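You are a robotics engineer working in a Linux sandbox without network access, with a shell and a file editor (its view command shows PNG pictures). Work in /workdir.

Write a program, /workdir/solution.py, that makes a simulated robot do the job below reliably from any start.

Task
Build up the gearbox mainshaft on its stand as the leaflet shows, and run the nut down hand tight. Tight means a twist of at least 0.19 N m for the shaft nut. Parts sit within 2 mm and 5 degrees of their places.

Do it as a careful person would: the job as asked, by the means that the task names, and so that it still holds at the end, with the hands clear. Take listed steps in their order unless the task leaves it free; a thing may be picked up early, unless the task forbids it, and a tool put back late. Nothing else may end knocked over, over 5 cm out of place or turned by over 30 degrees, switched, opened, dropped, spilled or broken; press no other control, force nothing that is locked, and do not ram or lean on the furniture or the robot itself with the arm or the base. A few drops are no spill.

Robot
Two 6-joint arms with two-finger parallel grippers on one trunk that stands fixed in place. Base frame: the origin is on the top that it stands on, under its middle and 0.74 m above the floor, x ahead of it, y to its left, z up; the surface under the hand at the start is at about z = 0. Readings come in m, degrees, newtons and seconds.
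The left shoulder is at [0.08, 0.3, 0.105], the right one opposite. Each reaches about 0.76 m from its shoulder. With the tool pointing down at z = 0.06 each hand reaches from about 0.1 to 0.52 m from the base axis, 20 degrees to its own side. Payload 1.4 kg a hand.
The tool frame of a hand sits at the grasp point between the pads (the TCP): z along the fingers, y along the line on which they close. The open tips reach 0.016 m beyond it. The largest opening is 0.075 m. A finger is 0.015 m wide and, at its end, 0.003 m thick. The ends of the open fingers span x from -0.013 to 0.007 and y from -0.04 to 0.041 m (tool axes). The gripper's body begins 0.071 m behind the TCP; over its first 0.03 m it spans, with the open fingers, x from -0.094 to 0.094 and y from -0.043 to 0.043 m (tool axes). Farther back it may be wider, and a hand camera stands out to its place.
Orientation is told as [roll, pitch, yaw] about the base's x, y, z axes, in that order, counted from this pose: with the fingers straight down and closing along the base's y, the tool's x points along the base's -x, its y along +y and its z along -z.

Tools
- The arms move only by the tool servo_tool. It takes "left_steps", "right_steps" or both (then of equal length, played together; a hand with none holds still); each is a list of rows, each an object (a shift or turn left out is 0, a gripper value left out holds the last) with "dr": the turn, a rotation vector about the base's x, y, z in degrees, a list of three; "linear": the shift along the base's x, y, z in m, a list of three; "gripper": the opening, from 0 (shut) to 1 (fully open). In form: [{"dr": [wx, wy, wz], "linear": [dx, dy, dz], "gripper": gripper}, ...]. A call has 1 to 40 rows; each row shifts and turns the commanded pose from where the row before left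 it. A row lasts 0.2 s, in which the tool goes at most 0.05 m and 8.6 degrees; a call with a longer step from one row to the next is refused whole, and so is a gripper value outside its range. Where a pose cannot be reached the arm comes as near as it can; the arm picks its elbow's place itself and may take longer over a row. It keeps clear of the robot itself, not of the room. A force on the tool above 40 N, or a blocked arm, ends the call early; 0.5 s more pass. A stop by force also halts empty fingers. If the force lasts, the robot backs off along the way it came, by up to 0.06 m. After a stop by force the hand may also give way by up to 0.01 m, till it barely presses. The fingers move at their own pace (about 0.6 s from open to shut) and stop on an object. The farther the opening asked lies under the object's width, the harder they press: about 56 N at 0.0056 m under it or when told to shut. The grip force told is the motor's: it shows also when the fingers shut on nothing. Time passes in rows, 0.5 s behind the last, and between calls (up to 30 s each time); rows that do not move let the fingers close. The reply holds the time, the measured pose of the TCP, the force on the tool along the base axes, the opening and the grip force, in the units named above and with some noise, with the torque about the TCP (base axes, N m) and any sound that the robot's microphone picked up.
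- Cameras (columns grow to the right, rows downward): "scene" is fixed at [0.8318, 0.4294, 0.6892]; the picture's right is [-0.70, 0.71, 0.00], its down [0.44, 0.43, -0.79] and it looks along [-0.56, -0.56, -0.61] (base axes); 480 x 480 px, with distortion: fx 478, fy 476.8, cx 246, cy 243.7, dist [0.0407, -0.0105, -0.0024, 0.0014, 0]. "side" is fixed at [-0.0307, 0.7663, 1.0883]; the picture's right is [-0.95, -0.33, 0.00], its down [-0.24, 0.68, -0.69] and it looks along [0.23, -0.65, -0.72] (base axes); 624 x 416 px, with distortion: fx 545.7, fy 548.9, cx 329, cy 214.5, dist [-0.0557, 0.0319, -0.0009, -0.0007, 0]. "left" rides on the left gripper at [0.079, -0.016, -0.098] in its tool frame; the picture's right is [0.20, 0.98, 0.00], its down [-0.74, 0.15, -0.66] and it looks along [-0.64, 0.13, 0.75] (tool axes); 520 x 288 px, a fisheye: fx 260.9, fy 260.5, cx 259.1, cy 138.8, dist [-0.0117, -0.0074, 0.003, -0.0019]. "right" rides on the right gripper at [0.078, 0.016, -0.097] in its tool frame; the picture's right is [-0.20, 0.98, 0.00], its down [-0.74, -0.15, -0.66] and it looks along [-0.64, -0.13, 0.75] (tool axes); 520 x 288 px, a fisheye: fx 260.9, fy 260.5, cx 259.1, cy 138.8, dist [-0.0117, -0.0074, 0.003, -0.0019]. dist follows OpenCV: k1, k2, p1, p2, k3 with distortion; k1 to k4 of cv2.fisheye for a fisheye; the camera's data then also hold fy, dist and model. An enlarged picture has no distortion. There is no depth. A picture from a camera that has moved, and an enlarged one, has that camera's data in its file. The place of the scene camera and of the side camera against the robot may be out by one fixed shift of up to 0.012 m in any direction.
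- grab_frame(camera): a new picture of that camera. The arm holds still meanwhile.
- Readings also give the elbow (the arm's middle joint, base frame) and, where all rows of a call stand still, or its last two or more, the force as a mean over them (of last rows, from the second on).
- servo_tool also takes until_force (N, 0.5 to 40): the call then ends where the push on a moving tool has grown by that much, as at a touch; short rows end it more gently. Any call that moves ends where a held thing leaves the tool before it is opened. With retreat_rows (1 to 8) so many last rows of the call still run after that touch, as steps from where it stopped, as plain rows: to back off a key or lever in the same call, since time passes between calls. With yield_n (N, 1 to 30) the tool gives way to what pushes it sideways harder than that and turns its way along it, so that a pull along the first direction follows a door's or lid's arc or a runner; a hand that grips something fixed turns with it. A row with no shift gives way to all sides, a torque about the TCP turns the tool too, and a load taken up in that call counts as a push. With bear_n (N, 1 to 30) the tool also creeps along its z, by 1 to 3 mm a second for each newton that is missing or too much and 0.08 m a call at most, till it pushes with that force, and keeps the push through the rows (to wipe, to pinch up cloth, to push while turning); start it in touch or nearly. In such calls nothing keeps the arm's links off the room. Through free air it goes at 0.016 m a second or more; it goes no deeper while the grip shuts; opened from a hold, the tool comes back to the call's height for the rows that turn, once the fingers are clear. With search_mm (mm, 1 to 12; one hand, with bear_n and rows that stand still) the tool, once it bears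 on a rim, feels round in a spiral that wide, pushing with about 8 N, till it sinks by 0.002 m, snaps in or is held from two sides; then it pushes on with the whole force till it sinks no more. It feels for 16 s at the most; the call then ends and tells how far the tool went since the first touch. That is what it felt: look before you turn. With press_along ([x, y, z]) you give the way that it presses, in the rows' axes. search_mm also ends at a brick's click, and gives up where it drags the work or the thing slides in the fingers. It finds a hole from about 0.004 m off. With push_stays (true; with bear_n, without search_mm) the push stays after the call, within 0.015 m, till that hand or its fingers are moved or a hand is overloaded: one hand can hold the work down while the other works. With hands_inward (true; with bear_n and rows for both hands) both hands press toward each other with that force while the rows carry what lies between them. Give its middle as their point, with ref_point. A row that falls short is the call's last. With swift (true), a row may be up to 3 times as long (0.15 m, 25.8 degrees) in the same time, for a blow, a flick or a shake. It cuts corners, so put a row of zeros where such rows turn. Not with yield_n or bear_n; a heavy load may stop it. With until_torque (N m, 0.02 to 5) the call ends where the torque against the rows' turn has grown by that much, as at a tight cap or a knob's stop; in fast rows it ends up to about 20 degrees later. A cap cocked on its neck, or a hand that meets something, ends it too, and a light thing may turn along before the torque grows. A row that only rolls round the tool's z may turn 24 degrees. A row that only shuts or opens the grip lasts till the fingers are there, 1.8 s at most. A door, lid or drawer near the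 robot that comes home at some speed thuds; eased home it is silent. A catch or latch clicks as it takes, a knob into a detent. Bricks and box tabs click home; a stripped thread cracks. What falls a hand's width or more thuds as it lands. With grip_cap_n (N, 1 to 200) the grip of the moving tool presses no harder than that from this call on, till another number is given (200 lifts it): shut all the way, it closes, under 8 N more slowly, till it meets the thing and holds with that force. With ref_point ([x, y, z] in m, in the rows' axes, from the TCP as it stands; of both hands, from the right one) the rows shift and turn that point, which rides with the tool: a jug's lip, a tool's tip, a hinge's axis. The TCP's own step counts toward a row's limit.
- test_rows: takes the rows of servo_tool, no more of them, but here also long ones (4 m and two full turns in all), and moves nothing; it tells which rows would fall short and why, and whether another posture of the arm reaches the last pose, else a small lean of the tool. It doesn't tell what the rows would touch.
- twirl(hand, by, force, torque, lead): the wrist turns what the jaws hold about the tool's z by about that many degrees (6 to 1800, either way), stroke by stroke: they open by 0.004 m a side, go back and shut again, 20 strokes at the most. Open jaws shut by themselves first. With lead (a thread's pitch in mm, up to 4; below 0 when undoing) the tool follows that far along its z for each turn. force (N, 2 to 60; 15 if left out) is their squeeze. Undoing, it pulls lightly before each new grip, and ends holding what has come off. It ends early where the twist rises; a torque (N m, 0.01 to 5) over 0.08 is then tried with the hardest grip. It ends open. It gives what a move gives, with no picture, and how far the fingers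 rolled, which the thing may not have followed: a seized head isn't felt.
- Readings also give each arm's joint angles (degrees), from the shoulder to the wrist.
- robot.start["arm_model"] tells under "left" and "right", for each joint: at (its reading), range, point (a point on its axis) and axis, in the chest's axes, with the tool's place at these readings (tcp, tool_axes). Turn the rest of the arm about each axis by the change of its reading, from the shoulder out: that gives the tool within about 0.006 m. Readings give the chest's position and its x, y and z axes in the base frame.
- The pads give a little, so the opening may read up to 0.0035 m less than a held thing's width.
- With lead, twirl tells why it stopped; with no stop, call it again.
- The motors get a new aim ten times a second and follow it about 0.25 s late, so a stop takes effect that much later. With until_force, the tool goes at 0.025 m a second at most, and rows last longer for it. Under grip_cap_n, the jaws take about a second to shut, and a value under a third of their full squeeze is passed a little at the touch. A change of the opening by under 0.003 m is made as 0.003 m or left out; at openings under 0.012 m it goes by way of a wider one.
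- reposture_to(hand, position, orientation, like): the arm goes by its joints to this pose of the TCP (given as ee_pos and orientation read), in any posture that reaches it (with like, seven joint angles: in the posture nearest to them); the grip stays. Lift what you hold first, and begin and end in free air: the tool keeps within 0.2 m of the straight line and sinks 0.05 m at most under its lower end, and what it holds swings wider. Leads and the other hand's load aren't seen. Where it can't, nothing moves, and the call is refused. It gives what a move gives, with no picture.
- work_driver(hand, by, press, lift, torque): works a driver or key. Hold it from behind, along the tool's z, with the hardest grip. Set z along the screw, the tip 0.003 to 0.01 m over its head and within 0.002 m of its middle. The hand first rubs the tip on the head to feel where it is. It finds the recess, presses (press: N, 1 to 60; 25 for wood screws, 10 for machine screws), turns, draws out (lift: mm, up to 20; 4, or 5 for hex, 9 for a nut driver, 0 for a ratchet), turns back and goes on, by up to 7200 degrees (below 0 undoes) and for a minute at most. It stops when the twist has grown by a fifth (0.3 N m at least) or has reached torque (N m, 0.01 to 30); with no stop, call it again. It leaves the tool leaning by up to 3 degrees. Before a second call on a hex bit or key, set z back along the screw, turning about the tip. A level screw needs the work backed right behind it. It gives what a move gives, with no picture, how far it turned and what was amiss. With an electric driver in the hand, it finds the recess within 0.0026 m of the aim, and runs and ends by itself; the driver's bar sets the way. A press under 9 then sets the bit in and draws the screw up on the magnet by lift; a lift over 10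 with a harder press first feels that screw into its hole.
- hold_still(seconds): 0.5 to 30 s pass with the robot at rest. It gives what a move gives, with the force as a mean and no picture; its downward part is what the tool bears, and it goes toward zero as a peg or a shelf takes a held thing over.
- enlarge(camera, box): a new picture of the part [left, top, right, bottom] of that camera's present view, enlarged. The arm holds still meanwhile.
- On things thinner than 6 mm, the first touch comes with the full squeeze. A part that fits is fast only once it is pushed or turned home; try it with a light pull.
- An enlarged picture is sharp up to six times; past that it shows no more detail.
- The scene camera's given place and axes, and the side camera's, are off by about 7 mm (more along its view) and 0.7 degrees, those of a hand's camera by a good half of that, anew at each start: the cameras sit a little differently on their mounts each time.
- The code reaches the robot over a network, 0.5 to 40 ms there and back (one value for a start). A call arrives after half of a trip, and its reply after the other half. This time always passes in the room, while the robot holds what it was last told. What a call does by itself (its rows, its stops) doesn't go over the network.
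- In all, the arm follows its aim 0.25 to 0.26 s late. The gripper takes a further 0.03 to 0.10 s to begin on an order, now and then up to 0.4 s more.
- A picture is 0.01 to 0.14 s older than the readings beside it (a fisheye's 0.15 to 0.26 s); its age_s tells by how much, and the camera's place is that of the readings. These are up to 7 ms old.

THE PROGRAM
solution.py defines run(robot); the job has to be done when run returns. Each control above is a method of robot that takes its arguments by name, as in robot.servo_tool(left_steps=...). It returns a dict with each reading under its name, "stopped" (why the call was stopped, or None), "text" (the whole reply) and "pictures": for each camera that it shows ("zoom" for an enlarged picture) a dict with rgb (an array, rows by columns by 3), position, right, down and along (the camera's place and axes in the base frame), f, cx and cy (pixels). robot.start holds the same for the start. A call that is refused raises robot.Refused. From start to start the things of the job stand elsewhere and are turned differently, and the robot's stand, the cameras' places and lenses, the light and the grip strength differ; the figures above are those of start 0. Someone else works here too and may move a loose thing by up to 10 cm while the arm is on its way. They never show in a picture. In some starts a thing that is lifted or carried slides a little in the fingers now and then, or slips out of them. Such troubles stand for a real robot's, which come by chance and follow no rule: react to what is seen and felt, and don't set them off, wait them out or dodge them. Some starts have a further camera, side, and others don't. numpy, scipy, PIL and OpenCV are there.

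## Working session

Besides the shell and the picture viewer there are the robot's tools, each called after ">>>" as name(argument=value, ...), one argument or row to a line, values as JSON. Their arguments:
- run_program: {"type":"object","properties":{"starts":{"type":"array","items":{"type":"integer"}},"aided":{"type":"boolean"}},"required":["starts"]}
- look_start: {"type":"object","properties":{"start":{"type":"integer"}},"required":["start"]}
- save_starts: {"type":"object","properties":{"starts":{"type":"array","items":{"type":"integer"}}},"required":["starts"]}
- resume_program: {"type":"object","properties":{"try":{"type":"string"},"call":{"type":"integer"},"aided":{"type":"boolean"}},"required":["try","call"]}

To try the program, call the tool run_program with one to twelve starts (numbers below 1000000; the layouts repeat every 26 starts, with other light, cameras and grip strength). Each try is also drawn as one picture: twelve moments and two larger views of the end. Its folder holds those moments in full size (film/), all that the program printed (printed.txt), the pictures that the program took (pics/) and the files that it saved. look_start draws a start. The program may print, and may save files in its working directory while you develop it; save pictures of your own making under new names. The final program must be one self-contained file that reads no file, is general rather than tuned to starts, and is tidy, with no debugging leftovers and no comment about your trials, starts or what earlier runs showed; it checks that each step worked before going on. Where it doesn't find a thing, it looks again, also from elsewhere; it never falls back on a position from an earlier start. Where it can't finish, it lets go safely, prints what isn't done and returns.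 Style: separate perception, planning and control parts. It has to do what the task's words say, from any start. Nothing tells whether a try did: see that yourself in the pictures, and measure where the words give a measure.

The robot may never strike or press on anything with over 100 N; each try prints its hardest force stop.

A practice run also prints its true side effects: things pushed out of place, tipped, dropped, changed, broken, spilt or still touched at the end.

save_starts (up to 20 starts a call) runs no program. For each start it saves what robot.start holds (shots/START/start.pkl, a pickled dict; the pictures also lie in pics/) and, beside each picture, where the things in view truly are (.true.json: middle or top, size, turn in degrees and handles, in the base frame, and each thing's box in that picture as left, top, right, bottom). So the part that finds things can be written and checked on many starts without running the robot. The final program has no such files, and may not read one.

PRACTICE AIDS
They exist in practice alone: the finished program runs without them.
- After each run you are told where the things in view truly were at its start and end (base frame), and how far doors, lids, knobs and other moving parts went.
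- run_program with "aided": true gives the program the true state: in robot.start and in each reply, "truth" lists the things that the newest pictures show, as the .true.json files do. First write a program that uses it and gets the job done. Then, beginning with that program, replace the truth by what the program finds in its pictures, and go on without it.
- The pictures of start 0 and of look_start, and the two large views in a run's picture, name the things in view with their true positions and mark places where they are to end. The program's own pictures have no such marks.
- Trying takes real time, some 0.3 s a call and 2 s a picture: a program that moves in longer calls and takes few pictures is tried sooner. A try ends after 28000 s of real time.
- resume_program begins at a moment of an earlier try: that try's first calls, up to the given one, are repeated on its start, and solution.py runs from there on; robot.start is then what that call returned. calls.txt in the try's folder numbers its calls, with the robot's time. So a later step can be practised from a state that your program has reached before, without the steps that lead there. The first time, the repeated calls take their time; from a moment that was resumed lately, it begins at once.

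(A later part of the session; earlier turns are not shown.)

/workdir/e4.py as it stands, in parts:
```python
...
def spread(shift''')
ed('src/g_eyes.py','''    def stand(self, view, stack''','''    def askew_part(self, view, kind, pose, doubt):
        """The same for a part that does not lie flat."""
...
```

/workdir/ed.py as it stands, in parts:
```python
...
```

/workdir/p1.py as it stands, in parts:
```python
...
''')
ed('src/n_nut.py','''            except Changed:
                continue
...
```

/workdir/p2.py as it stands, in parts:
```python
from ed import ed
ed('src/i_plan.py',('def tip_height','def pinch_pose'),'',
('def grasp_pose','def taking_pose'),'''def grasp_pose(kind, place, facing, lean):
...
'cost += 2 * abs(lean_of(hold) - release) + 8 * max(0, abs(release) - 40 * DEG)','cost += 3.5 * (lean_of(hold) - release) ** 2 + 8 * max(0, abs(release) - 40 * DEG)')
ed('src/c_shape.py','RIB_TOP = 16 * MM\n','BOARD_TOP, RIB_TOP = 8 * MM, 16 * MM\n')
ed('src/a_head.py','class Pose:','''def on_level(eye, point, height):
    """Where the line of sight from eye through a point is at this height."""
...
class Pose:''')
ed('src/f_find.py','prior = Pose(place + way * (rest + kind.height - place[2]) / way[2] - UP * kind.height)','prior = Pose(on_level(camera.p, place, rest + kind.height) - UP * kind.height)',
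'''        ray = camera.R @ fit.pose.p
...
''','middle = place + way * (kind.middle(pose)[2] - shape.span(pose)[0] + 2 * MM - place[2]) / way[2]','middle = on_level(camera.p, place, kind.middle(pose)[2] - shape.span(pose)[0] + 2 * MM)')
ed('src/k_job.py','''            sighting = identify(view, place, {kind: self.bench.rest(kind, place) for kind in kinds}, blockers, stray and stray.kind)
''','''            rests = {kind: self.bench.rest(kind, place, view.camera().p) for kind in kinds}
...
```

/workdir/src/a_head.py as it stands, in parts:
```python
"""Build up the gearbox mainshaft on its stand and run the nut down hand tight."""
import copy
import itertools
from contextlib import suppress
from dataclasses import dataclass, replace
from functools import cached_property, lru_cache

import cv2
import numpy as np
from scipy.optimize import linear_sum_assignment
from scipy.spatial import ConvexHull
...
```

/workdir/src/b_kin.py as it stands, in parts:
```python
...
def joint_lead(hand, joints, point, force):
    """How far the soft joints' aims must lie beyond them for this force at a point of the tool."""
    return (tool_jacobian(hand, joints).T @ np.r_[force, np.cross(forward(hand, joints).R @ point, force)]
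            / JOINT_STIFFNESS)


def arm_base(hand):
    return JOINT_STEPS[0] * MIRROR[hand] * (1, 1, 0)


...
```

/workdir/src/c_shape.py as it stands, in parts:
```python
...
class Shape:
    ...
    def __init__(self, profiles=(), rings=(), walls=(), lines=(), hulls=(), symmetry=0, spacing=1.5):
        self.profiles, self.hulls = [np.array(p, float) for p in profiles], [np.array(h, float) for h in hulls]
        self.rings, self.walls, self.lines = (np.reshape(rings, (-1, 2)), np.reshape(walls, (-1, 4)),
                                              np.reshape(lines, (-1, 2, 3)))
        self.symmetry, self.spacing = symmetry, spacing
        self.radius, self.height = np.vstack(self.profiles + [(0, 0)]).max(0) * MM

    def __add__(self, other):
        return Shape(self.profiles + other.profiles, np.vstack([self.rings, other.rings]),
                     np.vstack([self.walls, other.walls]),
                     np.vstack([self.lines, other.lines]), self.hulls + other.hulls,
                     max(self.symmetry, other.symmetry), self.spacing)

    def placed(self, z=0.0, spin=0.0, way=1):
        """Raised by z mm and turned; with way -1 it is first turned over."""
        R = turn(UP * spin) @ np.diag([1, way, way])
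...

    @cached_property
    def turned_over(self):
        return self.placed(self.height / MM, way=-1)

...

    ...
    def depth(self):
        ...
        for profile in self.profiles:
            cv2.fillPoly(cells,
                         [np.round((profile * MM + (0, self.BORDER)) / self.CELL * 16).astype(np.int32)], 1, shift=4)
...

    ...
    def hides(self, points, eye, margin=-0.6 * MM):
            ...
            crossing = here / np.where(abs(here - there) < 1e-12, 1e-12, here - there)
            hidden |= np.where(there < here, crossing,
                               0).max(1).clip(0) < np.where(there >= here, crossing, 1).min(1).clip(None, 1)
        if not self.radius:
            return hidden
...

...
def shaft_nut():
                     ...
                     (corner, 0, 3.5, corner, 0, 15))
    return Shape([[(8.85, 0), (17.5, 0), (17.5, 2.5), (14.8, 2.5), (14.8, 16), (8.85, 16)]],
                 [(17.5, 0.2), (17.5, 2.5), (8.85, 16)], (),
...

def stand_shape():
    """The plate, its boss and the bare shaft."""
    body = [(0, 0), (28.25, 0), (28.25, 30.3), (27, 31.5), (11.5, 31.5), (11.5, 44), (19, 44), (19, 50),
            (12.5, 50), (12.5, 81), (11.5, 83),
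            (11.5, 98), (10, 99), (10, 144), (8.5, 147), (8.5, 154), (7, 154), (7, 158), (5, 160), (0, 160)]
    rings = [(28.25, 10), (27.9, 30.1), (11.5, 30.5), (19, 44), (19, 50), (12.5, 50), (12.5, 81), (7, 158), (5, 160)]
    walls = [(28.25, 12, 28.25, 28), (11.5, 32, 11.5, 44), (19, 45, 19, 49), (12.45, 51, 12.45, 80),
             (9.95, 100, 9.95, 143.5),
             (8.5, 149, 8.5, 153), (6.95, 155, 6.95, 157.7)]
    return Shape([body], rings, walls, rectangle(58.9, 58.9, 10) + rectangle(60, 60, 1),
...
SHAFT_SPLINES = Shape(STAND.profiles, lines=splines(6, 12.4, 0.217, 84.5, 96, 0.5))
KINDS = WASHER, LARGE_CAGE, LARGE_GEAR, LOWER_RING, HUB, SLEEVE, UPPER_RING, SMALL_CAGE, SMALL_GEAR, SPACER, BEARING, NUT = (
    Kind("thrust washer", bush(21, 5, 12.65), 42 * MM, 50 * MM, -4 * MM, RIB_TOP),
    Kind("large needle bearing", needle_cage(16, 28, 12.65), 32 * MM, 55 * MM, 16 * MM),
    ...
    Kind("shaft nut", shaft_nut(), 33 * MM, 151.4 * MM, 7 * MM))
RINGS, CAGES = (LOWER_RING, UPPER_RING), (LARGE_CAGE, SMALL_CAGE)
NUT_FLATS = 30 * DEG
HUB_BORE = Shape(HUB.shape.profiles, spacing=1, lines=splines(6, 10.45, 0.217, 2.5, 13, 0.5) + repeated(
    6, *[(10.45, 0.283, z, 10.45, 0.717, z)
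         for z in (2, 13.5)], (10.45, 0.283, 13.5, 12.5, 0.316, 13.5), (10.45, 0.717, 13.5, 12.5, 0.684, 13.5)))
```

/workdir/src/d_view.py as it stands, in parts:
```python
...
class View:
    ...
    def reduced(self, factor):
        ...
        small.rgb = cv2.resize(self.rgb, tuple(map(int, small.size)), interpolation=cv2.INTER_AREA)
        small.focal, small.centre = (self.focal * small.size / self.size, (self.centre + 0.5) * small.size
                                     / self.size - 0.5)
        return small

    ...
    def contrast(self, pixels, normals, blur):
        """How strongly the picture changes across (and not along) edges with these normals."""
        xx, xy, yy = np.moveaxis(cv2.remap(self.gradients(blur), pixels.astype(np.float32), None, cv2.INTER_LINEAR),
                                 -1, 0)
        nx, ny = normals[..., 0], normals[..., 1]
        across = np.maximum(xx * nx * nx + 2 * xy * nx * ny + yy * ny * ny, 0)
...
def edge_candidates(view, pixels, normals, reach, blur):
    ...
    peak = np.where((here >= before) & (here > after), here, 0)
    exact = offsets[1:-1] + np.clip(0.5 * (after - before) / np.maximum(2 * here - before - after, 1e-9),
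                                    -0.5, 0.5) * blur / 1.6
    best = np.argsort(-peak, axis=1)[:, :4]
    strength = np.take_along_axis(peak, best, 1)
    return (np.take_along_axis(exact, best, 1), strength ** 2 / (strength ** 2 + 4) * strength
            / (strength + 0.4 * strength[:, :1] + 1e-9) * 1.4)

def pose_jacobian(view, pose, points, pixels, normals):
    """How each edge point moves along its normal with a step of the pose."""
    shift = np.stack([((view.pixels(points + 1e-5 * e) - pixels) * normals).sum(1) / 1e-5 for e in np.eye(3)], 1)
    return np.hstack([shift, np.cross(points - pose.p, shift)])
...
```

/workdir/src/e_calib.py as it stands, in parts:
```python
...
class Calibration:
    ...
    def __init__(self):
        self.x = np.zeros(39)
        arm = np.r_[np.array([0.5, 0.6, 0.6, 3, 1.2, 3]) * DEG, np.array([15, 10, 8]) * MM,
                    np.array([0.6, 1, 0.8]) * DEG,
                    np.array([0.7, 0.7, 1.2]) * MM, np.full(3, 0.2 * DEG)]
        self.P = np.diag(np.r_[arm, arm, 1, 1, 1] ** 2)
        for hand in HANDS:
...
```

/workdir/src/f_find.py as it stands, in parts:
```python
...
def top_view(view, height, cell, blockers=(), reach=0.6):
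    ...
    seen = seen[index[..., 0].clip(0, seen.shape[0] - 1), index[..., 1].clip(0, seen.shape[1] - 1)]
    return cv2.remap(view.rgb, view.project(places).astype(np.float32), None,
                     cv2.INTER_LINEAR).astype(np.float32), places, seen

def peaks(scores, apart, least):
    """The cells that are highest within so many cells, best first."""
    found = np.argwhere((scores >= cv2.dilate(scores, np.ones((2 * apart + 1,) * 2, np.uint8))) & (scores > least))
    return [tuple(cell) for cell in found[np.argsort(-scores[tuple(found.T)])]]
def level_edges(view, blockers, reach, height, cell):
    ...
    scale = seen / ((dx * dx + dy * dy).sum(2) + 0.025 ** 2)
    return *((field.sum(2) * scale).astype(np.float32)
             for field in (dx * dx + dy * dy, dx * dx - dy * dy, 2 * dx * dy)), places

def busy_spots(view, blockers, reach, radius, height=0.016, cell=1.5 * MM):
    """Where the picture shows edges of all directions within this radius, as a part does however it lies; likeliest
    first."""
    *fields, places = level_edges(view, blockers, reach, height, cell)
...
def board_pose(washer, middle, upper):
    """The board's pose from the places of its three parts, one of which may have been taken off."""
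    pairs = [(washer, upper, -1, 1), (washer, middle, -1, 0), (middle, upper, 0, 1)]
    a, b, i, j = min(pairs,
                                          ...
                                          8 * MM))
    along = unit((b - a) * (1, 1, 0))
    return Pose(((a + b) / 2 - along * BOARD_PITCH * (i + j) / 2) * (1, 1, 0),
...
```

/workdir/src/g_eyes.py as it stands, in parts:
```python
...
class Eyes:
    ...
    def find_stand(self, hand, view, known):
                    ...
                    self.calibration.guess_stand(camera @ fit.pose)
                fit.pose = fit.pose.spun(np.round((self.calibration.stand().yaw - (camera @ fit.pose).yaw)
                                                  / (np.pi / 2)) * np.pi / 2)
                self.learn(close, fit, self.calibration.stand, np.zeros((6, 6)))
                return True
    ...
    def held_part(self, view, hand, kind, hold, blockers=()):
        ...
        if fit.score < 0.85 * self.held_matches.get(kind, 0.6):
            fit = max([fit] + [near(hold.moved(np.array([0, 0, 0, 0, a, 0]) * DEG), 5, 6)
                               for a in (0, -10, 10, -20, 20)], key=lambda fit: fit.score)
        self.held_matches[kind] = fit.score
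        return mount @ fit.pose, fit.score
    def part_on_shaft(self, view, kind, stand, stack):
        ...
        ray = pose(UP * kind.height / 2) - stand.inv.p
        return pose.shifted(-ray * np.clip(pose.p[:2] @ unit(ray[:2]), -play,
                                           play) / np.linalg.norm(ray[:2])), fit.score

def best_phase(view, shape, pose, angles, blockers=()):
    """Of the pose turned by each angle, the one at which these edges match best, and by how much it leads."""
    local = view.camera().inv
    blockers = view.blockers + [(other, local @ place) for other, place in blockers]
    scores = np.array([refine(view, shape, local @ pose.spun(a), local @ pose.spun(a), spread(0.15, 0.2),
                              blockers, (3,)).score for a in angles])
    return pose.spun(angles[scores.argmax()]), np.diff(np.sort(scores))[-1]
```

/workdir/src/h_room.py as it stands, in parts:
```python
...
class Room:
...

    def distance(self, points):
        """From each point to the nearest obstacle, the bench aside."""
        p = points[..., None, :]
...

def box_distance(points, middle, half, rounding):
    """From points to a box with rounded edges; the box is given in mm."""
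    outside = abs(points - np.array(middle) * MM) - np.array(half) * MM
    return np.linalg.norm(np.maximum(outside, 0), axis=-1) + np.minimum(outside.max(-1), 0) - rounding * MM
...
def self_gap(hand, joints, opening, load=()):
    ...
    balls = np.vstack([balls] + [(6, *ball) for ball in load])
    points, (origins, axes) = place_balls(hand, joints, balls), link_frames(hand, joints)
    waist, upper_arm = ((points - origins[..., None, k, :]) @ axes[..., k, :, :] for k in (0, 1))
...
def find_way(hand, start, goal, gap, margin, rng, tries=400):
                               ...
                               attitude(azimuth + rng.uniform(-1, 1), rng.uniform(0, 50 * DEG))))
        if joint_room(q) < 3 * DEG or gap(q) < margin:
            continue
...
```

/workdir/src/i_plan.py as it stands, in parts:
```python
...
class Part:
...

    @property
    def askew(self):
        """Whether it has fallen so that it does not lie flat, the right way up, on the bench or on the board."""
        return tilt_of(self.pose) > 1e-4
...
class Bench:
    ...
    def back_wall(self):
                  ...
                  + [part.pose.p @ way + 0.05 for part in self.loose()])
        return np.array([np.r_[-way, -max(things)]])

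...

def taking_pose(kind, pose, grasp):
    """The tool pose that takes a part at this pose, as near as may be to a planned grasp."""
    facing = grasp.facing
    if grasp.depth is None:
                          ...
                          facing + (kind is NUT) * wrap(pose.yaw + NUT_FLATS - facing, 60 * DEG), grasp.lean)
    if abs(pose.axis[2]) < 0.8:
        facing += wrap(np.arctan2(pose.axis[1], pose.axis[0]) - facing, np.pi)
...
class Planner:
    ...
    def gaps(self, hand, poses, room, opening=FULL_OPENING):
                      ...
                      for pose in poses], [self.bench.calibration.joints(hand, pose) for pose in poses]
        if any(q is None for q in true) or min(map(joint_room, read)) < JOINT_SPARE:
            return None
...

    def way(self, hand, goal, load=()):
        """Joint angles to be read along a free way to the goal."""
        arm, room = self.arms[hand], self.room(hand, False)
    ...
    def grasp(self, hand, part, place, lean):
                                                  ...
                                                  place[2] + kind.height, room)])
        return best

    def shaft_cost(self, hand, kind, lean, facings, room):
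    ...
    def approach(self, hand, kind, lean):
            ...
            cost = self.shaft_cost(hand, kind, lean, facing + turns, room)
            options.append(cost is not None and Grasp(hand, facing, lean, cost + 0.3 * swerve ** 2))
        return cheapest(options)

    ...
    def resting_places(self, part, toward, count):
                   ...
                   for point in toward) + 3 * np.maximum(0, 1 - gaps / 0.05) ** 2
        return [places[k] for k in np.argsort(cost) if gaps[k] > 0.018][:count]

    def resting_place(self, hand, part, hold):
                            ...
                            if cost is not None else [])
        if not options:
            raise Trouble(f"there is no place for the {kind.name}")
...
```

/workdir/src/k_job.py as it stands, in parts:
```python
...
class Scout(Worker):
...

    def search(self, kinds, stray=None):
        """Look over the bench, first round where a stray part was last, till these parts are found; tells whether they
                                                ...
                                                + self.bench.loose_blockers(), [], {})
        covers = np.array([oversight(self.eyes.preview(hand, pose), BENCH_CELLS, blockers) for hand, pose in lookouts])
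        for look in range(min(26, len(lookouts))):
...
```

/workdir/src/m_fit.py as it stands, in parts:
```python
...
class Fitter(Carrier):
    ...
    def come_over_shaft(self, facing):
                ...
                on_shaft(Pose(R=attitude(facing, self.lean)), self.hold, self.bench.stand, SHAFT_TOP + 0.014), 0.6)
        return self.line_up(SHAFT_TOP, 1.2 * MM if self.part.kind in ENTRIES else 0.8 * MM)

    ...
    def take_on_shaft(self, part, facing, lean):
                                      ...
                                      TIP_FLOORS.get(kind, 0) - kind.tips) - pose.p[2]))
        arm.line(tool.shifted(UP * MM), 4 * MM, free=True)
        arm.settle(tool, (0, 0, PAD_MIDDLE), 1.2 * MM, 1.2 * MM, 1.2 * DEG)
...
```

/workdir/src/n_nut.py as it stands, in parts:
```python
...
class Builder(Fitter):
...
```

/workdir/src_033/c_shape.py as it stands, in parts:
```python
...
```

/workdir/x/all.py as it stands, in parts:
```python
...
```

```bash
cd /workdir && python3 - <<'E'
from ed import ed
ed('src/b_kin.py',
('    return (tool_jacobian(hand, joints).T @ np.r_[force','\n\ndef arm_base'),
'''    wrench = np.r_[force, np.cross(forward(hand, joints).R @ point, force)]
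    return tool_jacobian(hand, joints).T @ wrench / JOINT_STIFFNESS
''')
ed('src/c_shape.py',
('        self.profiles, self.hulls = [np','        self.symmetry, self.spacing = '),
'''        self.profiles, self.hulls = [np.array(p, float) for p in profiles], [np.array(h, float) for h in hulls]
        self.rings, self.walls = np.reshape(rings, (-1, 2)), np.reshape(walls, (-1, 4))
        self.lines = np.reshape(lines, (-1, 2, 3))
''',
('        return Shape(self.profiles + other.profiles','\n    def placed'),
'''        return Shape(self.profiles + other.profiles, np.vstack([self.rings, other.rings]),
                     np.vstack([self.walls, other.walls]), np.vstack([self.lines, other.lines]),
                     self.hulls + other.hulls, max(self.symmetry, other.symmetry), self.spacing)
''',
('            cv2.fillPoly(cells,','\n    @cached_property\n    def samples'),
'''            corners = np.round((profile * MM + (0, self.BORDER)) / self.CELL * 16).astype(np.int32)
            cv2.fillPoly(cells, [corners], 1, shift=4)
        inside, outside = (cv2.distanceTransform(mask, cv2.DIST_L2, 3) for mask in (cells, 1 - cells))
        return (inside - outside) * self.CELL
''',
('            hidden |= np.where(there < here','        if not self.radius'),
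'''            entry = np.where(there < here, crossing, 0).max(1).clip(0)
            hidden |= entry < np.where(there >= here, crossing, 1).min(1).clip(None, 1)
''',
('    return Shape([[(8.85, 0), (17.5, 0)','\n\ndef stand_shape'),
'''    body = [(8.85, 0), (17.5, 0), (17.5, 2.5), (14.8, 2.5), (14.8, 16), (8.85, 16)]
    hexagon = [polar(corner, k * np.pi / 3, z) for k in range(6) for z in (2.5, 16)]
    return Shape([body], [(17.5, 0.2), (17.5, 2.5), (8.85, 16)], (), lines, [hexagon], symmetry=6)
''',
('    body = [(0, 0), (28.25, 0)','    rings = [(28.25, 10)'),
'''    body = [(0, 0), (28.25, 0), (28.25, 30.3), (27, 31.5), (11.5, 31.5), (11.5, 44), (19, 44), (19, 50), (12.5, 50),
            (12.5, 81), (11.5, 83), (11.5, 98), (10, 99), (10, 144), (8.5, 147), (8.5, 154), (7, 154), (7, 158),
            (5, 160), (0, 160)]
''',
'''             (9.95, 100, 9.95, 143.5),
             (8.5, 149''','''             (9.95, 100, 9.95, 143.5), (8.5, 149''',
'KINDS = WASHER, LARGE_CAGE, LARGE_GEAR, LOWER_RING, HUB, SLEEVE, UPPER_RING, SMALL_CAGE, SMALL_GEAR, SPACER, BEARING, NUT = (\n',
'# The parts in the order of the leaflet.\nKINDS = (\n',
'RINGS, CAGES = (LOWER','''(WASHER, LARGE_CAGE, LARGE_GEAR, LOWER_RING, HUB, SLEEVE,
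 UPPER_RING, SMALL_CAGE, SMALL_GEAR, SPACER, BEARING, NUT) = KINDS
RINGS, CAGES = (LOWER''',
('    6, *[(10.45, 0.283',None),
'''    6, *[(10.45, 0.283, z, 10.45, 0.717, z) for z in (2, 13.5)],
    (10.45, 0.283, 13.5, 12.5, 0.316, 13.5), (10.45, 0.717, 13.5, 12.5, 0.684, 13.5)))
''')
ed('src/d_view.py',
('        small.focal, small.centre =','        return small'),
'''        small.focal = self.focal * small.size / self.size
        small.centre = (self.centre + 0.5) * small.size / self.size - 0.5
''',
('        xx, xy, yy = np.moveaxis','        nx, ny = '),
'''        tensor = cv2.remap(self.gradients(blur), pixels.astype(np.float32), None, cv2.INTER_LINEAR)
        xx, xy, yy = np.moveaxis(tensor, -1, 0)
''',
('    exact = offsets[1:-1]','    best = np.argsort'),
'''    nudge = np.clip(0.5 * (after - before) / np.maximum(2 * here - before - after, 1e-9), -0.5, 0.5)
    exact = offsets[1:-1] + nudge * blur / 1.6
''',
('    return (np.take_along_axis(exact','\n\ndef pose_jacobian'),
'''    quality = strength ** 2 / (strength ** 2 + 4) * strength / (strength + 0.4 * strength[:, :1] + 1e-9) * 1.4
    return np.take_along_axis(exact, best, 1), quality
''')
ed('src/e_calib.py',
('        arm = np.r_[np.array([0.5','        self.P = np.diag'),
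'''        arm = np.r_[np.array([0.5, 0.6, 0.6, 3, 1.2, 3]) * DEG,
                    np.array([15, 10, 8]) * MM, np.array([0.6, 1, 0.8]) * DEG,
                    np.array([0.7, 0.7, 1.2]) * MM, np.full(3, 0.2 * DEG)]
''')
ed('src/f_find.py',
('    return cv2.remap(view.rgb, view.project','\n\ndef peaks'),
'''    colours = cv2.remap(view.rgb, view.project(places).astype(np.float32), None, cv2.INTER_LINEAR)
    return colours.astype(np.float32), places, seen
''',
('    return *((field.sum(2)','\n\ndef busy_spots'),
'''    fields = dx * dx + dy * dy, dx * dx - dy * dy, 2 * dx * dy
    return *((field.sum(2) * scale).astype(np.float32) for field in fields), places
''',
('    pairs = [(washer, upper','    along = unit((b - a)'),
'''    def misfit(pair):
        first, second, from_slot, to_slot = pair
        return max(abs(np.linalg.norm(second - first) - BOARD_PITCH * (to_slot - from_slot)), 8 * MM)

    a, b, i, j = min([(washer, upper, -1, 1), (washer, middle, -1, 0), (middle, upper, 0, 1)], key=misfit)
''')
ed('src/g_eyes.py',
('                fit.pose = fit.pose.spun(np.round','                self.learn(close'),
'''                quarters = np.round((self.calibration.stand().yaw - (camera @ fit.pose).yaw) / (np.pi / 2))
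                fit.pose = fit.pose.spun(quarters * np.pi / 2)
''',
('            fit = max([fit] + [near(','        self.held_matches[kind] ='),
'''            slid = [near(hold.moved(np.array([0, 0, 0, 0, a, 0]) * DEG), 5, 6) for a in (0, -10, 10, -20, 20)]
            fit = max([fit] + slid, key=lambda fit: fit.score)
''',
('        return pose.shifted(-ray * np.clip','\n\ndef best_phase'),
'''        off_axis = np.clip(pose.p[:2] @ unit(ray[:2]), -play, play)
        return pose.shifted(-ray * off_axis / np.linalg.norm(ray[:2])), fit.score
''',
('    scores = np.array([refine(view, shape, local','    return pose.spun(angles'),
'''    turned = [local @ pose.spun(a) for a in angles]
    scores = np.array([refine(view, shape, at, at, spread(0.15, 0.2), blockers, (3,)).score for at in turned])
''')
E
for f in h_room i_plan j_arm k_job l_carry m_fit n_nut; do diff /tmp/src_pre/$f.py src/$f.py | grep '^>' | cut -c3-; done
```

```text
        self.cylinders, self.balls, self.blocks = np.reshape(cylinders,
                                                             (-1, 4)), np.reshape(balls, (-1, 4)), list(blocks)
        return (np.minimum(self.distance(points), points[..., 2] + 0.012 * (np.arange(len(balls)) < FINGER_BALLS))
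                - balls[:, 4])
    return np.min([box_distance(np.stack([x, abs(y), z], -1), (59, 298, 24), (15, 81, 21), 30),
                   box_distance(points, (0, 0, 0), (0, 0, 35), 56),
    """How much nearer the robot would let the hand come to its trunk and to its own arm, for each set of joint
    angles."""
    finger = [(4, 2, 5.4, 2.3), (-10.7, 0.4, 1, 6.4), (6.5, 7.7, -12.5, 0.2), (1.7, 12, -41, 7),
              (-4, 15, -66, 13.6), (-33, 4, -29, 11), (-71, 9, -67, 26)]
    balls = (np.array(balls + [(6, -43, 0, -152, 52), (6, 80, 19.5 * side, -128, 19.4), (6, 69, 13 * side, -106, 11)])
             * (1, MM, MM, MM, MM))
    """Joint-space waypoints from start to goal; gap(joints) stays over the margin, or near the ends over what it is
    there."""
        for rise, back, lean in itertools.product((0.03, 0.06, 0.11, 0.17, 0.22), (0, 0.05, 0.11, -0.06),
                                                  (0, 25 * DEG)):
        q = inverse(hand, Pose(arm_base(hand) + heading(azimuth) * rng.uniform(0.13, 0.42)
                               + UP * rng.uniform(0.07, 0.3),
        return sum(np.exp(-(wrap(facing - grasp.facing) ** 2 + 4 * (lean - grasp.lean) ** 2) / 0.1)
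                   for grasp in self.failed if grasp.hand == hand)
        return *self.last_place[:2], np.hypot(shape.radius,
                                              shape.height / 2 * np.sin(tilt_of(self.pose))), shape.span(self.pose)[1]
    return (abs(pose.p[2] - kind.seat) < 1.4 * MM and np.hypot(*pose.p[:2]) < 1.5 * MM
            and pose.axis[2] > np.cos(3.5 * DEG))
        return any(np.linalg.norm((part.last_place - place)[:2]) < part.kind.shape.radius + 0.012
                   for part in self.loose())
        for support, size, level in ((self.board, (0.125, 0.02), RIB_TOP), (self.board, (0.13, 0.036), BOARD_TOP),
                                     (self.stand, (0.06, 0.06), 0.01)):
        way = heading(self.stand.yaw
                      + np.round((self.leaflet.yaw + np.pi / 2 - self.stand.yaw) / (np.pi / 2)) * np.pi / 2)
        things = ([self.leaflet((x, 0.09, 0)) @ way for x in (-0.21, 0.21)]
                  + [part.pose.p @ way + 0.05 for part in self.loose()])
            cylinders += [(x, y, kind.shape.radius, part.level + kind.height)
                          for kind, part in self.parts.items() if part.level]
    return Pose(arm_base(hand) + heading(-inward * side) * reach + UP * height,
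                attitude(-(inward + swerve) * side, lean * DEG))
    free = (~covered(view, places, blockers, 0.01)
            & view.inside(view.project(places), 0.035 * view.focal[0] / distance[:, None]))
    """The tool pose that takes a part whose underside is at this place. The fingertips cannot pass a thin part that
    lies on the bench, so it is taken with the pads' lowest corners, a ring above its teeth."""
    return pinch_pose(place + UP * (2.3 if kind in RINGS else 0.3) * MM
                      + heading(facing) * np.sign(lean) * 1.8 * MM, facing, lean)
        return grasp_pose(kind, pose.p,
                          facing + (kind is NUT) * wrap(pose.yaw + NUT_FLATS - facing, 60 * DEG), grasp.lean)
    """How a hand leans to set down a part that is level at this lean: so if it can, else near enough for the part to
    tip flat. Failing that, a needle bearing is laid on its side, and another part is stood on its edge so that it
    topples the right way."""
    """The tool pose that sets a held part down at this place, or brings it as low as the fingertips and the hand's body
    allow."""
    lowest = min(kind.shape.span(tool @ hold)[0],
                 place[2] + min(-TIP_DROP, (tool(body[:, :3])[:, 2] - body[:, 3]).min() - 6 * MM))
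    """The tool pose back along the fingers from a grasp at which they are a little over this height, and so much
    more."""
            poses = [raised_pose(hand, inward, reach)
                     for inward, reach in ((-55, 0.24), (-80, 0.22), (-100, 0.2), (-20, 0.2))]
        """The least gaps of the fingers, of the rest of the arm, and to the robot itself at these poses; None if one is
        out of reach."""
        true, read = [inverse(hand, pose)
                      for pose in poses], [self.bench.calibration.joints(hand, pose) for pose in poses]
        return (gaps[:, :FINGER_BALLS].min(), gaps[:, FINGER_BALLS:].min(),
                self_gap(hand, np.array(true + read), opening).min())
        return self.first_free(hand, (view_pose(hand, target, distance, elevation * DEG,
                                                bearing(hand, target) + swerve * share, 32 * DEG)
                                      for share in (1, 0.5) for distance in distances for elevation in (35, 25, 45)),
                               0.035)
        """The cost of how near a hand at these poses comes to things, to the robot and to its stops, or None if too
        near."""
        cost = self.closeness(grasp.hand, [tool, drawn_back(tool, top), drawn_back(tool, top, STANDOFF), lifted(tool)],
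                              room, grasp.opening)
            cost = (0.3 * swerve ** 2 + 1.5 * across ** 2 + stretch(hand, place) + narrow
                    + part.dislike(hand, facing, lean))
                best = cheapest([best, self.rated(Grasp(hand, facing, lean, cost, opening), tool,
                                                  place[2] + kind.height, room)])
        poses = [grasp_pose(kind, stand + UP * z, facing, lean) for z in (max(kind.seat, 0.06), SHAFT_TOP + 0.015)
                 for facing in facings]
                + 3 * max(0, 1 - self_gap(hand, pushing, kind.width) / 0.012) ** 2 + stretch(hand, stand)
                + ((lean / DEG - liked) / 15) ** 2)
            options.append(cost is not None and Sweep(hand, facings[1] + span / 2, facings[1] - span / 2,
                                                      lean, cost + 0.3 * swerve ** 2 + 1.5 * (span < 2)))
        gaps = (np.min([trunk_distance(places)] + [room.distance(places + UP * z) for z in (0.003, 0.06)], 0)
                - part.kind.shape.radius)
        cost = sum(12 * np.abs(np.linalg.norm(places - point, axis=1) - 0.28) ** 1.5
                   for point in toward) + 3 * np.maximum(0, 1 - gaps / 0.05) ** 2
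                cost = self.closeness(hand, [tool, tool.shifted(UP * LIFT), tool.shifted(-tool.axis * 0.05)],
                                      room, grasp_opening(kind))
                options += ([(cost + 0.3 * swerve ** 2 + 0.05 * rank, place, facing_of(tool))]
                            if cost is not None else [])
        for hand, facing, lean in itertools.product(HANDS, uphill + np.arange(36) * 10 * DEG,
                                                    np.arange(-45, 46, 5) * DEG):
                cost = (0.3 * swerve ** 2 + 50 * hold.axis[1] ** 2 + (lean - 20 * DEG) ** 2
                        + stretch(hand, place) + part.dislike(hand, facing, lean))
                options += [Grasp(hand, facing, lean, cost + narrow + 250 * (7 * MM - depth),
                                  grasp_opening(kind, 0.009 if narrow else 0.016), depth)
        """The grasp that takes a loose part, and where to set it down, facing which way, if it has to be taken anew to
        be fitted."""
            grasps = [self.grasp(hand, part, place, lean)
                      for (hand, lean), fit in fitting.items() if fit and hand in hands]
            return cheapest(replace(grasp, cost=grasp.cost + fitting[grasp.hand, grasp.lean].cost)
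                            for grasp in grasps if grasp)
                takes = sorted((replace(take, cost=take.cost + (take.lean / DEG - 20) ** 2 / 900) for take in takes),
                               key=lambda take: take.cost)[:3]
            best = min(best, (((error - scaled @ step) ** 2).sum() + (jitter ** 2).sum(), step),
                       key=lambda pair: pair[0])
        return Pose(self.read("ee_pos"),
                    Rotation.from_euler("xyz", self.read("orientation"), degrees=True).as_matrix() @ FINGERS_DOWN)
        stop = self.run(way[:-1] + [way[-1] + self.sag + np.where(far, 0.8, 0.5) * self.play * np.sign(last)],
                        pace, rest=1, check=True)
        """Along closely spaced true poses, one a row, the first being where the tool should be now; push is a point of
        the tool and a force to be kept up there. Returns why it stopped, if it did."""
        """Push from a true pose at which the tool is held up, as hard as the robot's own body allows; way is the shift
        that the tool would make if it were free."""
        aims = (joints + self.sag + step + self.play * drive
                + np.linspace(1, 0, 21)[:, None] * joint_lead(self.hand, joints, point, force))
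        for way in (-tool.axis, UP, unit(UP + outward), unit(UP + np.cross(UP, outward)),
                    unit(UP - np.cross(UP, outward))):
        """Creep through free air until a point of the tool is this near to where it is at the true pose, and its axes
        within the angle; tells whether it got there. It gives up where the hand is held up."""
        """Look for the stand with each hand, which also tells how its camera leans; the pictures are added to the
        views."""
        """Add the things that the working hand's camera shows, and that are not known yet, to the sightings: those that
        lie flat, and those that may be a stray part lying anyhow."""
            places += sorted([place for place in busy if not self.bench.explains(place)][:12],
                             key=urgency, reverse=True)[:5]
        changed = [kind for kind, sighting in found.items()
                   for part in [self.bench.parts[kind]] if part.pose is None or (
            sighting.clear and sighting.kind is kind and np.linalg.norm((sighting.poses[kind].p
                                                                         - part.pose.p)[:2]) > 0.015)]
        """Look over the bench, first round where a stray part was last, till these parts are found; tells whether they
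        were."""
        need = (np.exp(-np.linalg.norm(BENCH_CELLS - stray.last_place, axis=1) / 0.08) + 0.003 if stray
                else np.ones(len(BENCH_CELLS)))
        lookouts, blockers, sightings, found = (self.planner.lookouts(), self.bench.blockers()
                                                + self.bench.loose_blockers(), [], {})
        return outline(self.arm.pose @ self.hold, self.part.kind.shape.radius + 2 * MM, -3 * MM,
                       self.part.kind.height + 2 * MM)
ENTRIES = {WASHER: 99 * MM, LARGE_CAGE: 99 * MM, LARGE_GEAR: 83 * MM, LOWER_RING: 83 * MM, HUB: 99 * MM,
           SLEEVE: 99 * MM,
        """Measure the held part and the shaft in one picture; level is the height of what the part meets next. Returns
        the stand's pose."""
        view = self.eyes.close_up(self.hand,
                                  np.vstack([self.held_outline(), outline(stand, 0.02, level - 0.035, level)]))
        wanted = (self.bench.parts[HUB].seen.yaw + 10 * DEG if kind is SLEEVE
                  else 30 * DEG * (self.bench.spline_votes > 0))
        """Bring the held part onto the shaft's axis, just over this level; it is looked at again after a move longer
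        than trust."""
            stop = self.arm.line(foot.shifted(stand.axis * (under + overshoot)), 2.5 * MM,
                                 foot.shifted(stand.axis * (upper + overshoot)))
                stop = self.arm.bear(tool.shifted(stand.axis * level), self.hold.p, -stand.axis * push,
                                     -stand.axis * 3 * MM)
        poses = [on_shaft(tool, self.hold, stand, level, spin).shifted(heading(0.7 * k) * min(0.5 + 0.08 * k, 2.5) * MM)
                 for k, spin in enumerate(spins)]
            if (self.arm.glide(poses[first:first + 5], push=(self.hold.p, -stand.axis * 5))
                    or self.height(stand) < level - 2.5 * MM):
        self.go(self.hand,
                on_shaft(Pose(R=attitude(facing, self.lean)), self.hold, self.bench.stand, SHAFT_TOP + 0.014), 0.6)
        view = self.eyes.close_up(self.hand,
                                  outline(stand, 0.036, kind.seat - 0.03, max(level, kind.seat) + kind.height + 0.025))
            pose = self.planner.viewpoint(self.hand, self.bench.stand(UP * (kind.seat + 0.02)), swerve,
                                          (0.2, 0.24, 0.28))
        tool = tool.shifted(UP * (max(pose.p[2], lowest_height(tool.inv @ stand @ pose),
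                                      TIP_FLOORS.get(kind, 0) - kind.tips) - pose.p[2]))
    """A washer that has caught below the fingers' reach is pressed home by the needle bearing, whose seat then shows
    it."""
                           for a in np.linspace(facing_of(arm.pose), facing_of(arm.pose)
                                                + wrap(sweep.first - facing_of(arm.pose)), 22)], free=True)
            facing = (sweep.first
                      - ((sweep.first - (stand @ pose).yaw - NUT_FLATS + SWEEP_SPARE) % (60 * DEG) - SWEEP_SPARE))
        lost_there = (part.pose is None and part.last_place is not None
                      and np.hypot(*self.bench.stand.inv(part.last_place)[:2]) < 0.04)
```

```bash
cd /workdir && python3 - <<'E'
from ed import ed
ed('src/h_room.py',
('        self.cylinders, self.balls, self.blocks = np','\n    def distance'),
'''        self.cylinders, self.balls = np.reshape(cylinders, (-1, 4)), np.reshape(balls, (-1, 4))
        self.blocks = list(blocks)
''',
('        return (np.minimum(self.distance(points), points','\n\ndef box_distance'),
'''        over_bench = points[..., 2] + 0.012 * (np.arange(len(balls)) < FINGER_BALLS)
        return np.minimum(self.distance(points), over_bench) - balls[:, 4]
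''',
('    """How much nearer the robot','    finger = [(4, 2'),
'''    """How much nearer the robot would let the hand come to its trunk and its own arm, for each set of joints."""
''',
('    balls = (np.array(balls + [(6, -43','    points, (origins, axes)'),
'''    balls += [(6, -43, 0, -152, 52), (6, 80, 19.5 * side, -128, 19.4), (6, 69, 13 * side, -106, 11)]
    balls = np.vstack([np.array(balls) * (1, MM, MM, MM, MM)] + [(6, *ball) for ball in load])
''',
('        q = inverse(hand, Pose(arm_base(hand) + heading(azimuth)','        if joint_room(q) < 3 * DEG or'),
'''        place = arm_base(hand) + heading(azimuth) * rng.uniform(0.13, 0.42) + UP * rng.uniform(0.07, 0.3)
        q = inverse(hand, Pose(place, attitude(azimuth + rng.uniform(-1, 1), rng.uniform(0, 50 * DEG))))
''')
ed('src/i_plan.py',
('        return *self.last_place[:2], np.hypot','\n    @property\n    def home'),
'''        radius = np.hypot(shape.radius, shape.height / 2 * np.sin(tilt_of(self.pose)))
        return *self.last_place[:2], radius, shape.span(self.pose)[1]
''',
('        way = heading(self.stand.yaw\n','        return np.array([np.r_[-way'),
'''        quarters = np.round((self.leaflet.yaw + np.pi / 2 - self.stand.yaw) / (np.pi / 2))
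        way = heading(self.stand.yaw + quarters * np.pi / 2)
        things = [self.leaflet((x, 0.09, 0)) @ way for x in (-0.21, 0.21)]
        things += [part.pose.p @ way + 0.05 for part in self.loose()]
''',
('    return pinch_pose(place + UP * (2.3','\n\ndef taking_pose'),
'''    height = (2.3 if kind in RINGS else 0.3) * MM
    return pinch_pose(place + UP * height + heading(facing) * np.sign(lean) * 1.8 * MM, facing, lean)
''',
('        return grasp_pose(kind, pose.p,\n','    if abs(pose.axis[2]) < 0.8'),
'''        if kind is NUT:
            facing += wrap(pose.yaw + NUT_FLATS - facing, 60 * DEG)
        return grasp_pose(kind, pose.p, facing, grasp.lean)
''',
('        true, read = [inverse(hand, pose)','        if any(q is None'),
'''        true = [inverse(hand, pose) for pose in poses]
        read = [self.bench.calibration.joints(hand, pose) for pose in poses]
''',
('        return self.first_free(hand, (view_pose','\n    def way('),
'''        poses = (view_pose(hand, target, distance, elevation * DEG, bearing(hand, target) + swerve * share, 32 * DEG)
                 for share in (1, 0.5) for distance in distances for elevation in (35, 25, 45))
        return self.first_free(hand, poses, 0.035)
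''',
('                best = cheapest([best, self.rated(Grasp(','        return best\n'),
'''                grasp = Grasp(hand, facing, lean, cost, opening)
                best = cheapest([best, self.rated(grasp, tool, place[2] + kind.height, room)])
''',
('            options.append(cost is not None and Grasp','        return cheapest(options)'),
'''            if cost is not None:
                options.append(Grasp(hand, facing, lean, cost + 0.3 * swerve ** 2))
''',
('            options.append(cost is not None and Sweep','        return cheapest(options)'),
'''            if cost is not None:
                cost += 0.3 * swerve ** 2 + 1.5 * (span < 100 * DEG)
                options.append(Sweep(hand, facings[1] + span / 2, facings[1] - span / 2, lean, cost))
''',
('        cost = sum(12 * np.abs(','        return [places[k]'),
'''        cost = sum(12 * np.abs(np.linalg.norm(places - point, axis=1) - 0.28) ** 1.5 for point in toward)
        cost += 3 * np.maximum(0, 1 - gaps / 0.05) ** 2
''',
('                options += ([(cost + 0.3','        if not options:'),
'''                if cost is not None:
                    options.append((cost + 0.3 * swerve ** 2 + 0.05 * rank, place, facing_of(tool)))
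''')
ed('src/k_job.py',
('        changed = [kind for kind, sighting','    def search('),
'''        changed = []
        for kind, sighting in found.items():
            part, pose = self.bench.parts[kind], sighting.poses[kind]
            certain = sighting.clear and sighting.kind is kind
            if part.pose is None or (certain and np.linalg.norm((pose.p - part.pose.p)[:2]) > 0.015):
                part.lies_at(pose, 5 * MM)
                changed.append(kind)
        return changed

''',
('        lookouts, blockers, sightings, found =','        covers = np.array'),
'''        lookouts, blockers = self.planner.lookouts(), self.bench.blockers() + self.bench.loose_blockers()
        sightings, found = [], {}
''')
ed('src/m_fit.py',
('ENTRIES = {','TIP_FLOORS'),
'''ENTRIES = {WASHER: 99 * MM, LARGE_CAGE: 99 * MM, LARGE_GEAR: 83 * MM, LOWER_RING: 83 * MM, HUB: 99 * MM,
           SLEEVE: 99 * MM, UPPER_RING: 101.5 * MM, SMALL_GEAR: 125 * MM}
''',
('        self.go(self.hand,\n','        return self.line_up(SHAFT_TOP'),
'''        tool = on_shaft(Pose(R=attitude(facing, self.lean)), self.hold, self.bench.stand, SHAFT_TOP + 0.014)
        self.go(self.hand, tool, 0.6)
''',
('        tool = tool.shifted(UP * (max(pose.p[2]','        arm.line(tool.shifted(UP * MM), 4 * MM, free=True)\n        arm.settle(tool, (0, 0, PAD'),
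'''        reached = max(pose.p[2], lowest_height(tool.inv @ stand @ pose), TIP_FLOORS.get(kind, 0) - kind.tips)
        tool = tool.shifted(UP * (reached - pose.p[2]))
''')
ed('src/n_nut.py',
('                arm.glide([self.nut_pose(stand, part.level + MM','            stand, pose, match = self.see_fitted(NUT)'),
'''                facing = facing_of(arm.pose)
                back = np.linspace(facing, facing + wrap(sweep.first - facing), 22)
                arm.glide([self.nut_pose(stand, part.level + MM, a, sweep.lean) for a in back], free=True)
''',
('            facing = (sweep.first\n','            tool = self.nut_pose(stand, part.level, facing'),
'''            to_flats = (sweep.first - (stand @ pose).yaw - NUT_FLATS + SWEEP_SPARE) % (60 * DEG) - SWEEP_SPARE
            facing = sweep.first - to_flats
''')
E
python3 build.py; awk 'length>120' solution.py; diff <(cat /tmp/src_pre/*.py | python3 -c "import ast,sys;print(ast.unparse(ast.parse(sys.stdin.read())))") <(cat src/*.py | python3 -c "import ast,sys;print(ast.unparse(ast.parse(sys.stdin.read())))") | grep '^<' | grep -v '"""' | cut -c1-70 | wc -l
cat > /tmp/cmp.py <<'E'
import glob,numpy as np
def load(d):
    G={}; exec('\n'.join(open(f).read() for f in sorted(glob.glob(d+'/*.py'))),G); return G
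A,B=load('/workdir/src_033'),load('/workdir/src')
for a,b in zip([k.shape for k in A['KINDS']]+[A['STAND'],A['HUB_BORE']],[k.shape for k in B['KINDS']]+[B['STAND'],B['HUB_BORE']]):
    assert np.array_equal(a.depth,b.depth) and all(np.array_equal(x,y) for x,y in zip(a.samples,b.samples)) and all(np.array_equal(x,y) for x,y in zip(a.hulls,b.hulls))
    p=np.random.rand(500,3)*.06-.03; e=np.array([.1,.05,.2]); assert np.array_equal(a.hides(p,e),b.hides(p,e))
q=np.random.rand(50,6)
assert np.allclose(A['self_gap']('left',q,.05,[(0,0,0,.01)]),B['self_gap']('left',q,.05,[(0,0,0,.01)]))
assert np.allclose(A['joint_lead']('left',q[0],q[1,:3],q[2,:3]),B['joint_lead']('left',q[0],q[1,:3],q[2,:3]))
assert np.allclose(A['Calibration']().P,B['Calibration']().P)
for _ in range(20):
    w=np.random.rand(3,3)*.2; assert np.allclose(A['board_pose'](*w).p,B['board_pose'](*w).p)
print('same')
E
python3 /tmp/cmp.py; grep -n "#" solution.py | grep -v "# ====" 
```

```text
2790 lines
44
same
29:# Geometry
120:# The robot's build
245:# Perception: models of the things
545:# The parts in the order of the leaflet.
569:# Perception: pictures and fitting models to them
775:# Perception: where the hands and the stand truly are
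842:# Perception: finding things whose places are unknown
1090:# Perception: looking and measuring
1249:# Planning: the room and the ways through it
1375:# Planning: what is on the bench, and how to take each part and bring it to the shaft
1905:# Control: the arms
2138:# Control: moving about and looking round
2324:# Control: taking parts and setting them down
2440:# Control: fitting a part on the shaft
2649:# Control: the nut, and the whole job
```

```bash
cd /workdir && python3 - <<'E'
from ed import ed
ed('src/a_head.py','"""Build up the gearbox mainshaft on its stand and run the nut down hand tight."""',
'''"""Build up the gearbox mainshaft on its stand and run the nut down hand tight.

Perception fits edge models of the parts, the stand and the fingers to the pictures of the hands' cameras, and learns
from them how far the arms are from their readings. Planning chooses hands, grasps, sides of approach and free ways.
Control takes the parts in the leaflet's order, lines each up with the shaft by sight, brings it down and looks whether
it sits on its seat; the nut is turned stroke by stroke till it is tight. After a step that fails, the part is sought
again and the step is tried anew.

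Lengths are in metres and angles in radians, unless told otherwise.
"""''')
E
python3 build.py && grep -nE "open\(|pickle|truth|imwrite|DBG|time\." solution.py | grep -v "arm.open\|def open\|self.arm.open"; md5sum solution.py; cp solution.py final_034.py; ls runs | sed 's/.*start//' | sort -n | tail -3
```

```text
2799 lines
0f1df3befe44711d1a59b9944fc20460  solution.py
217
218
219
```

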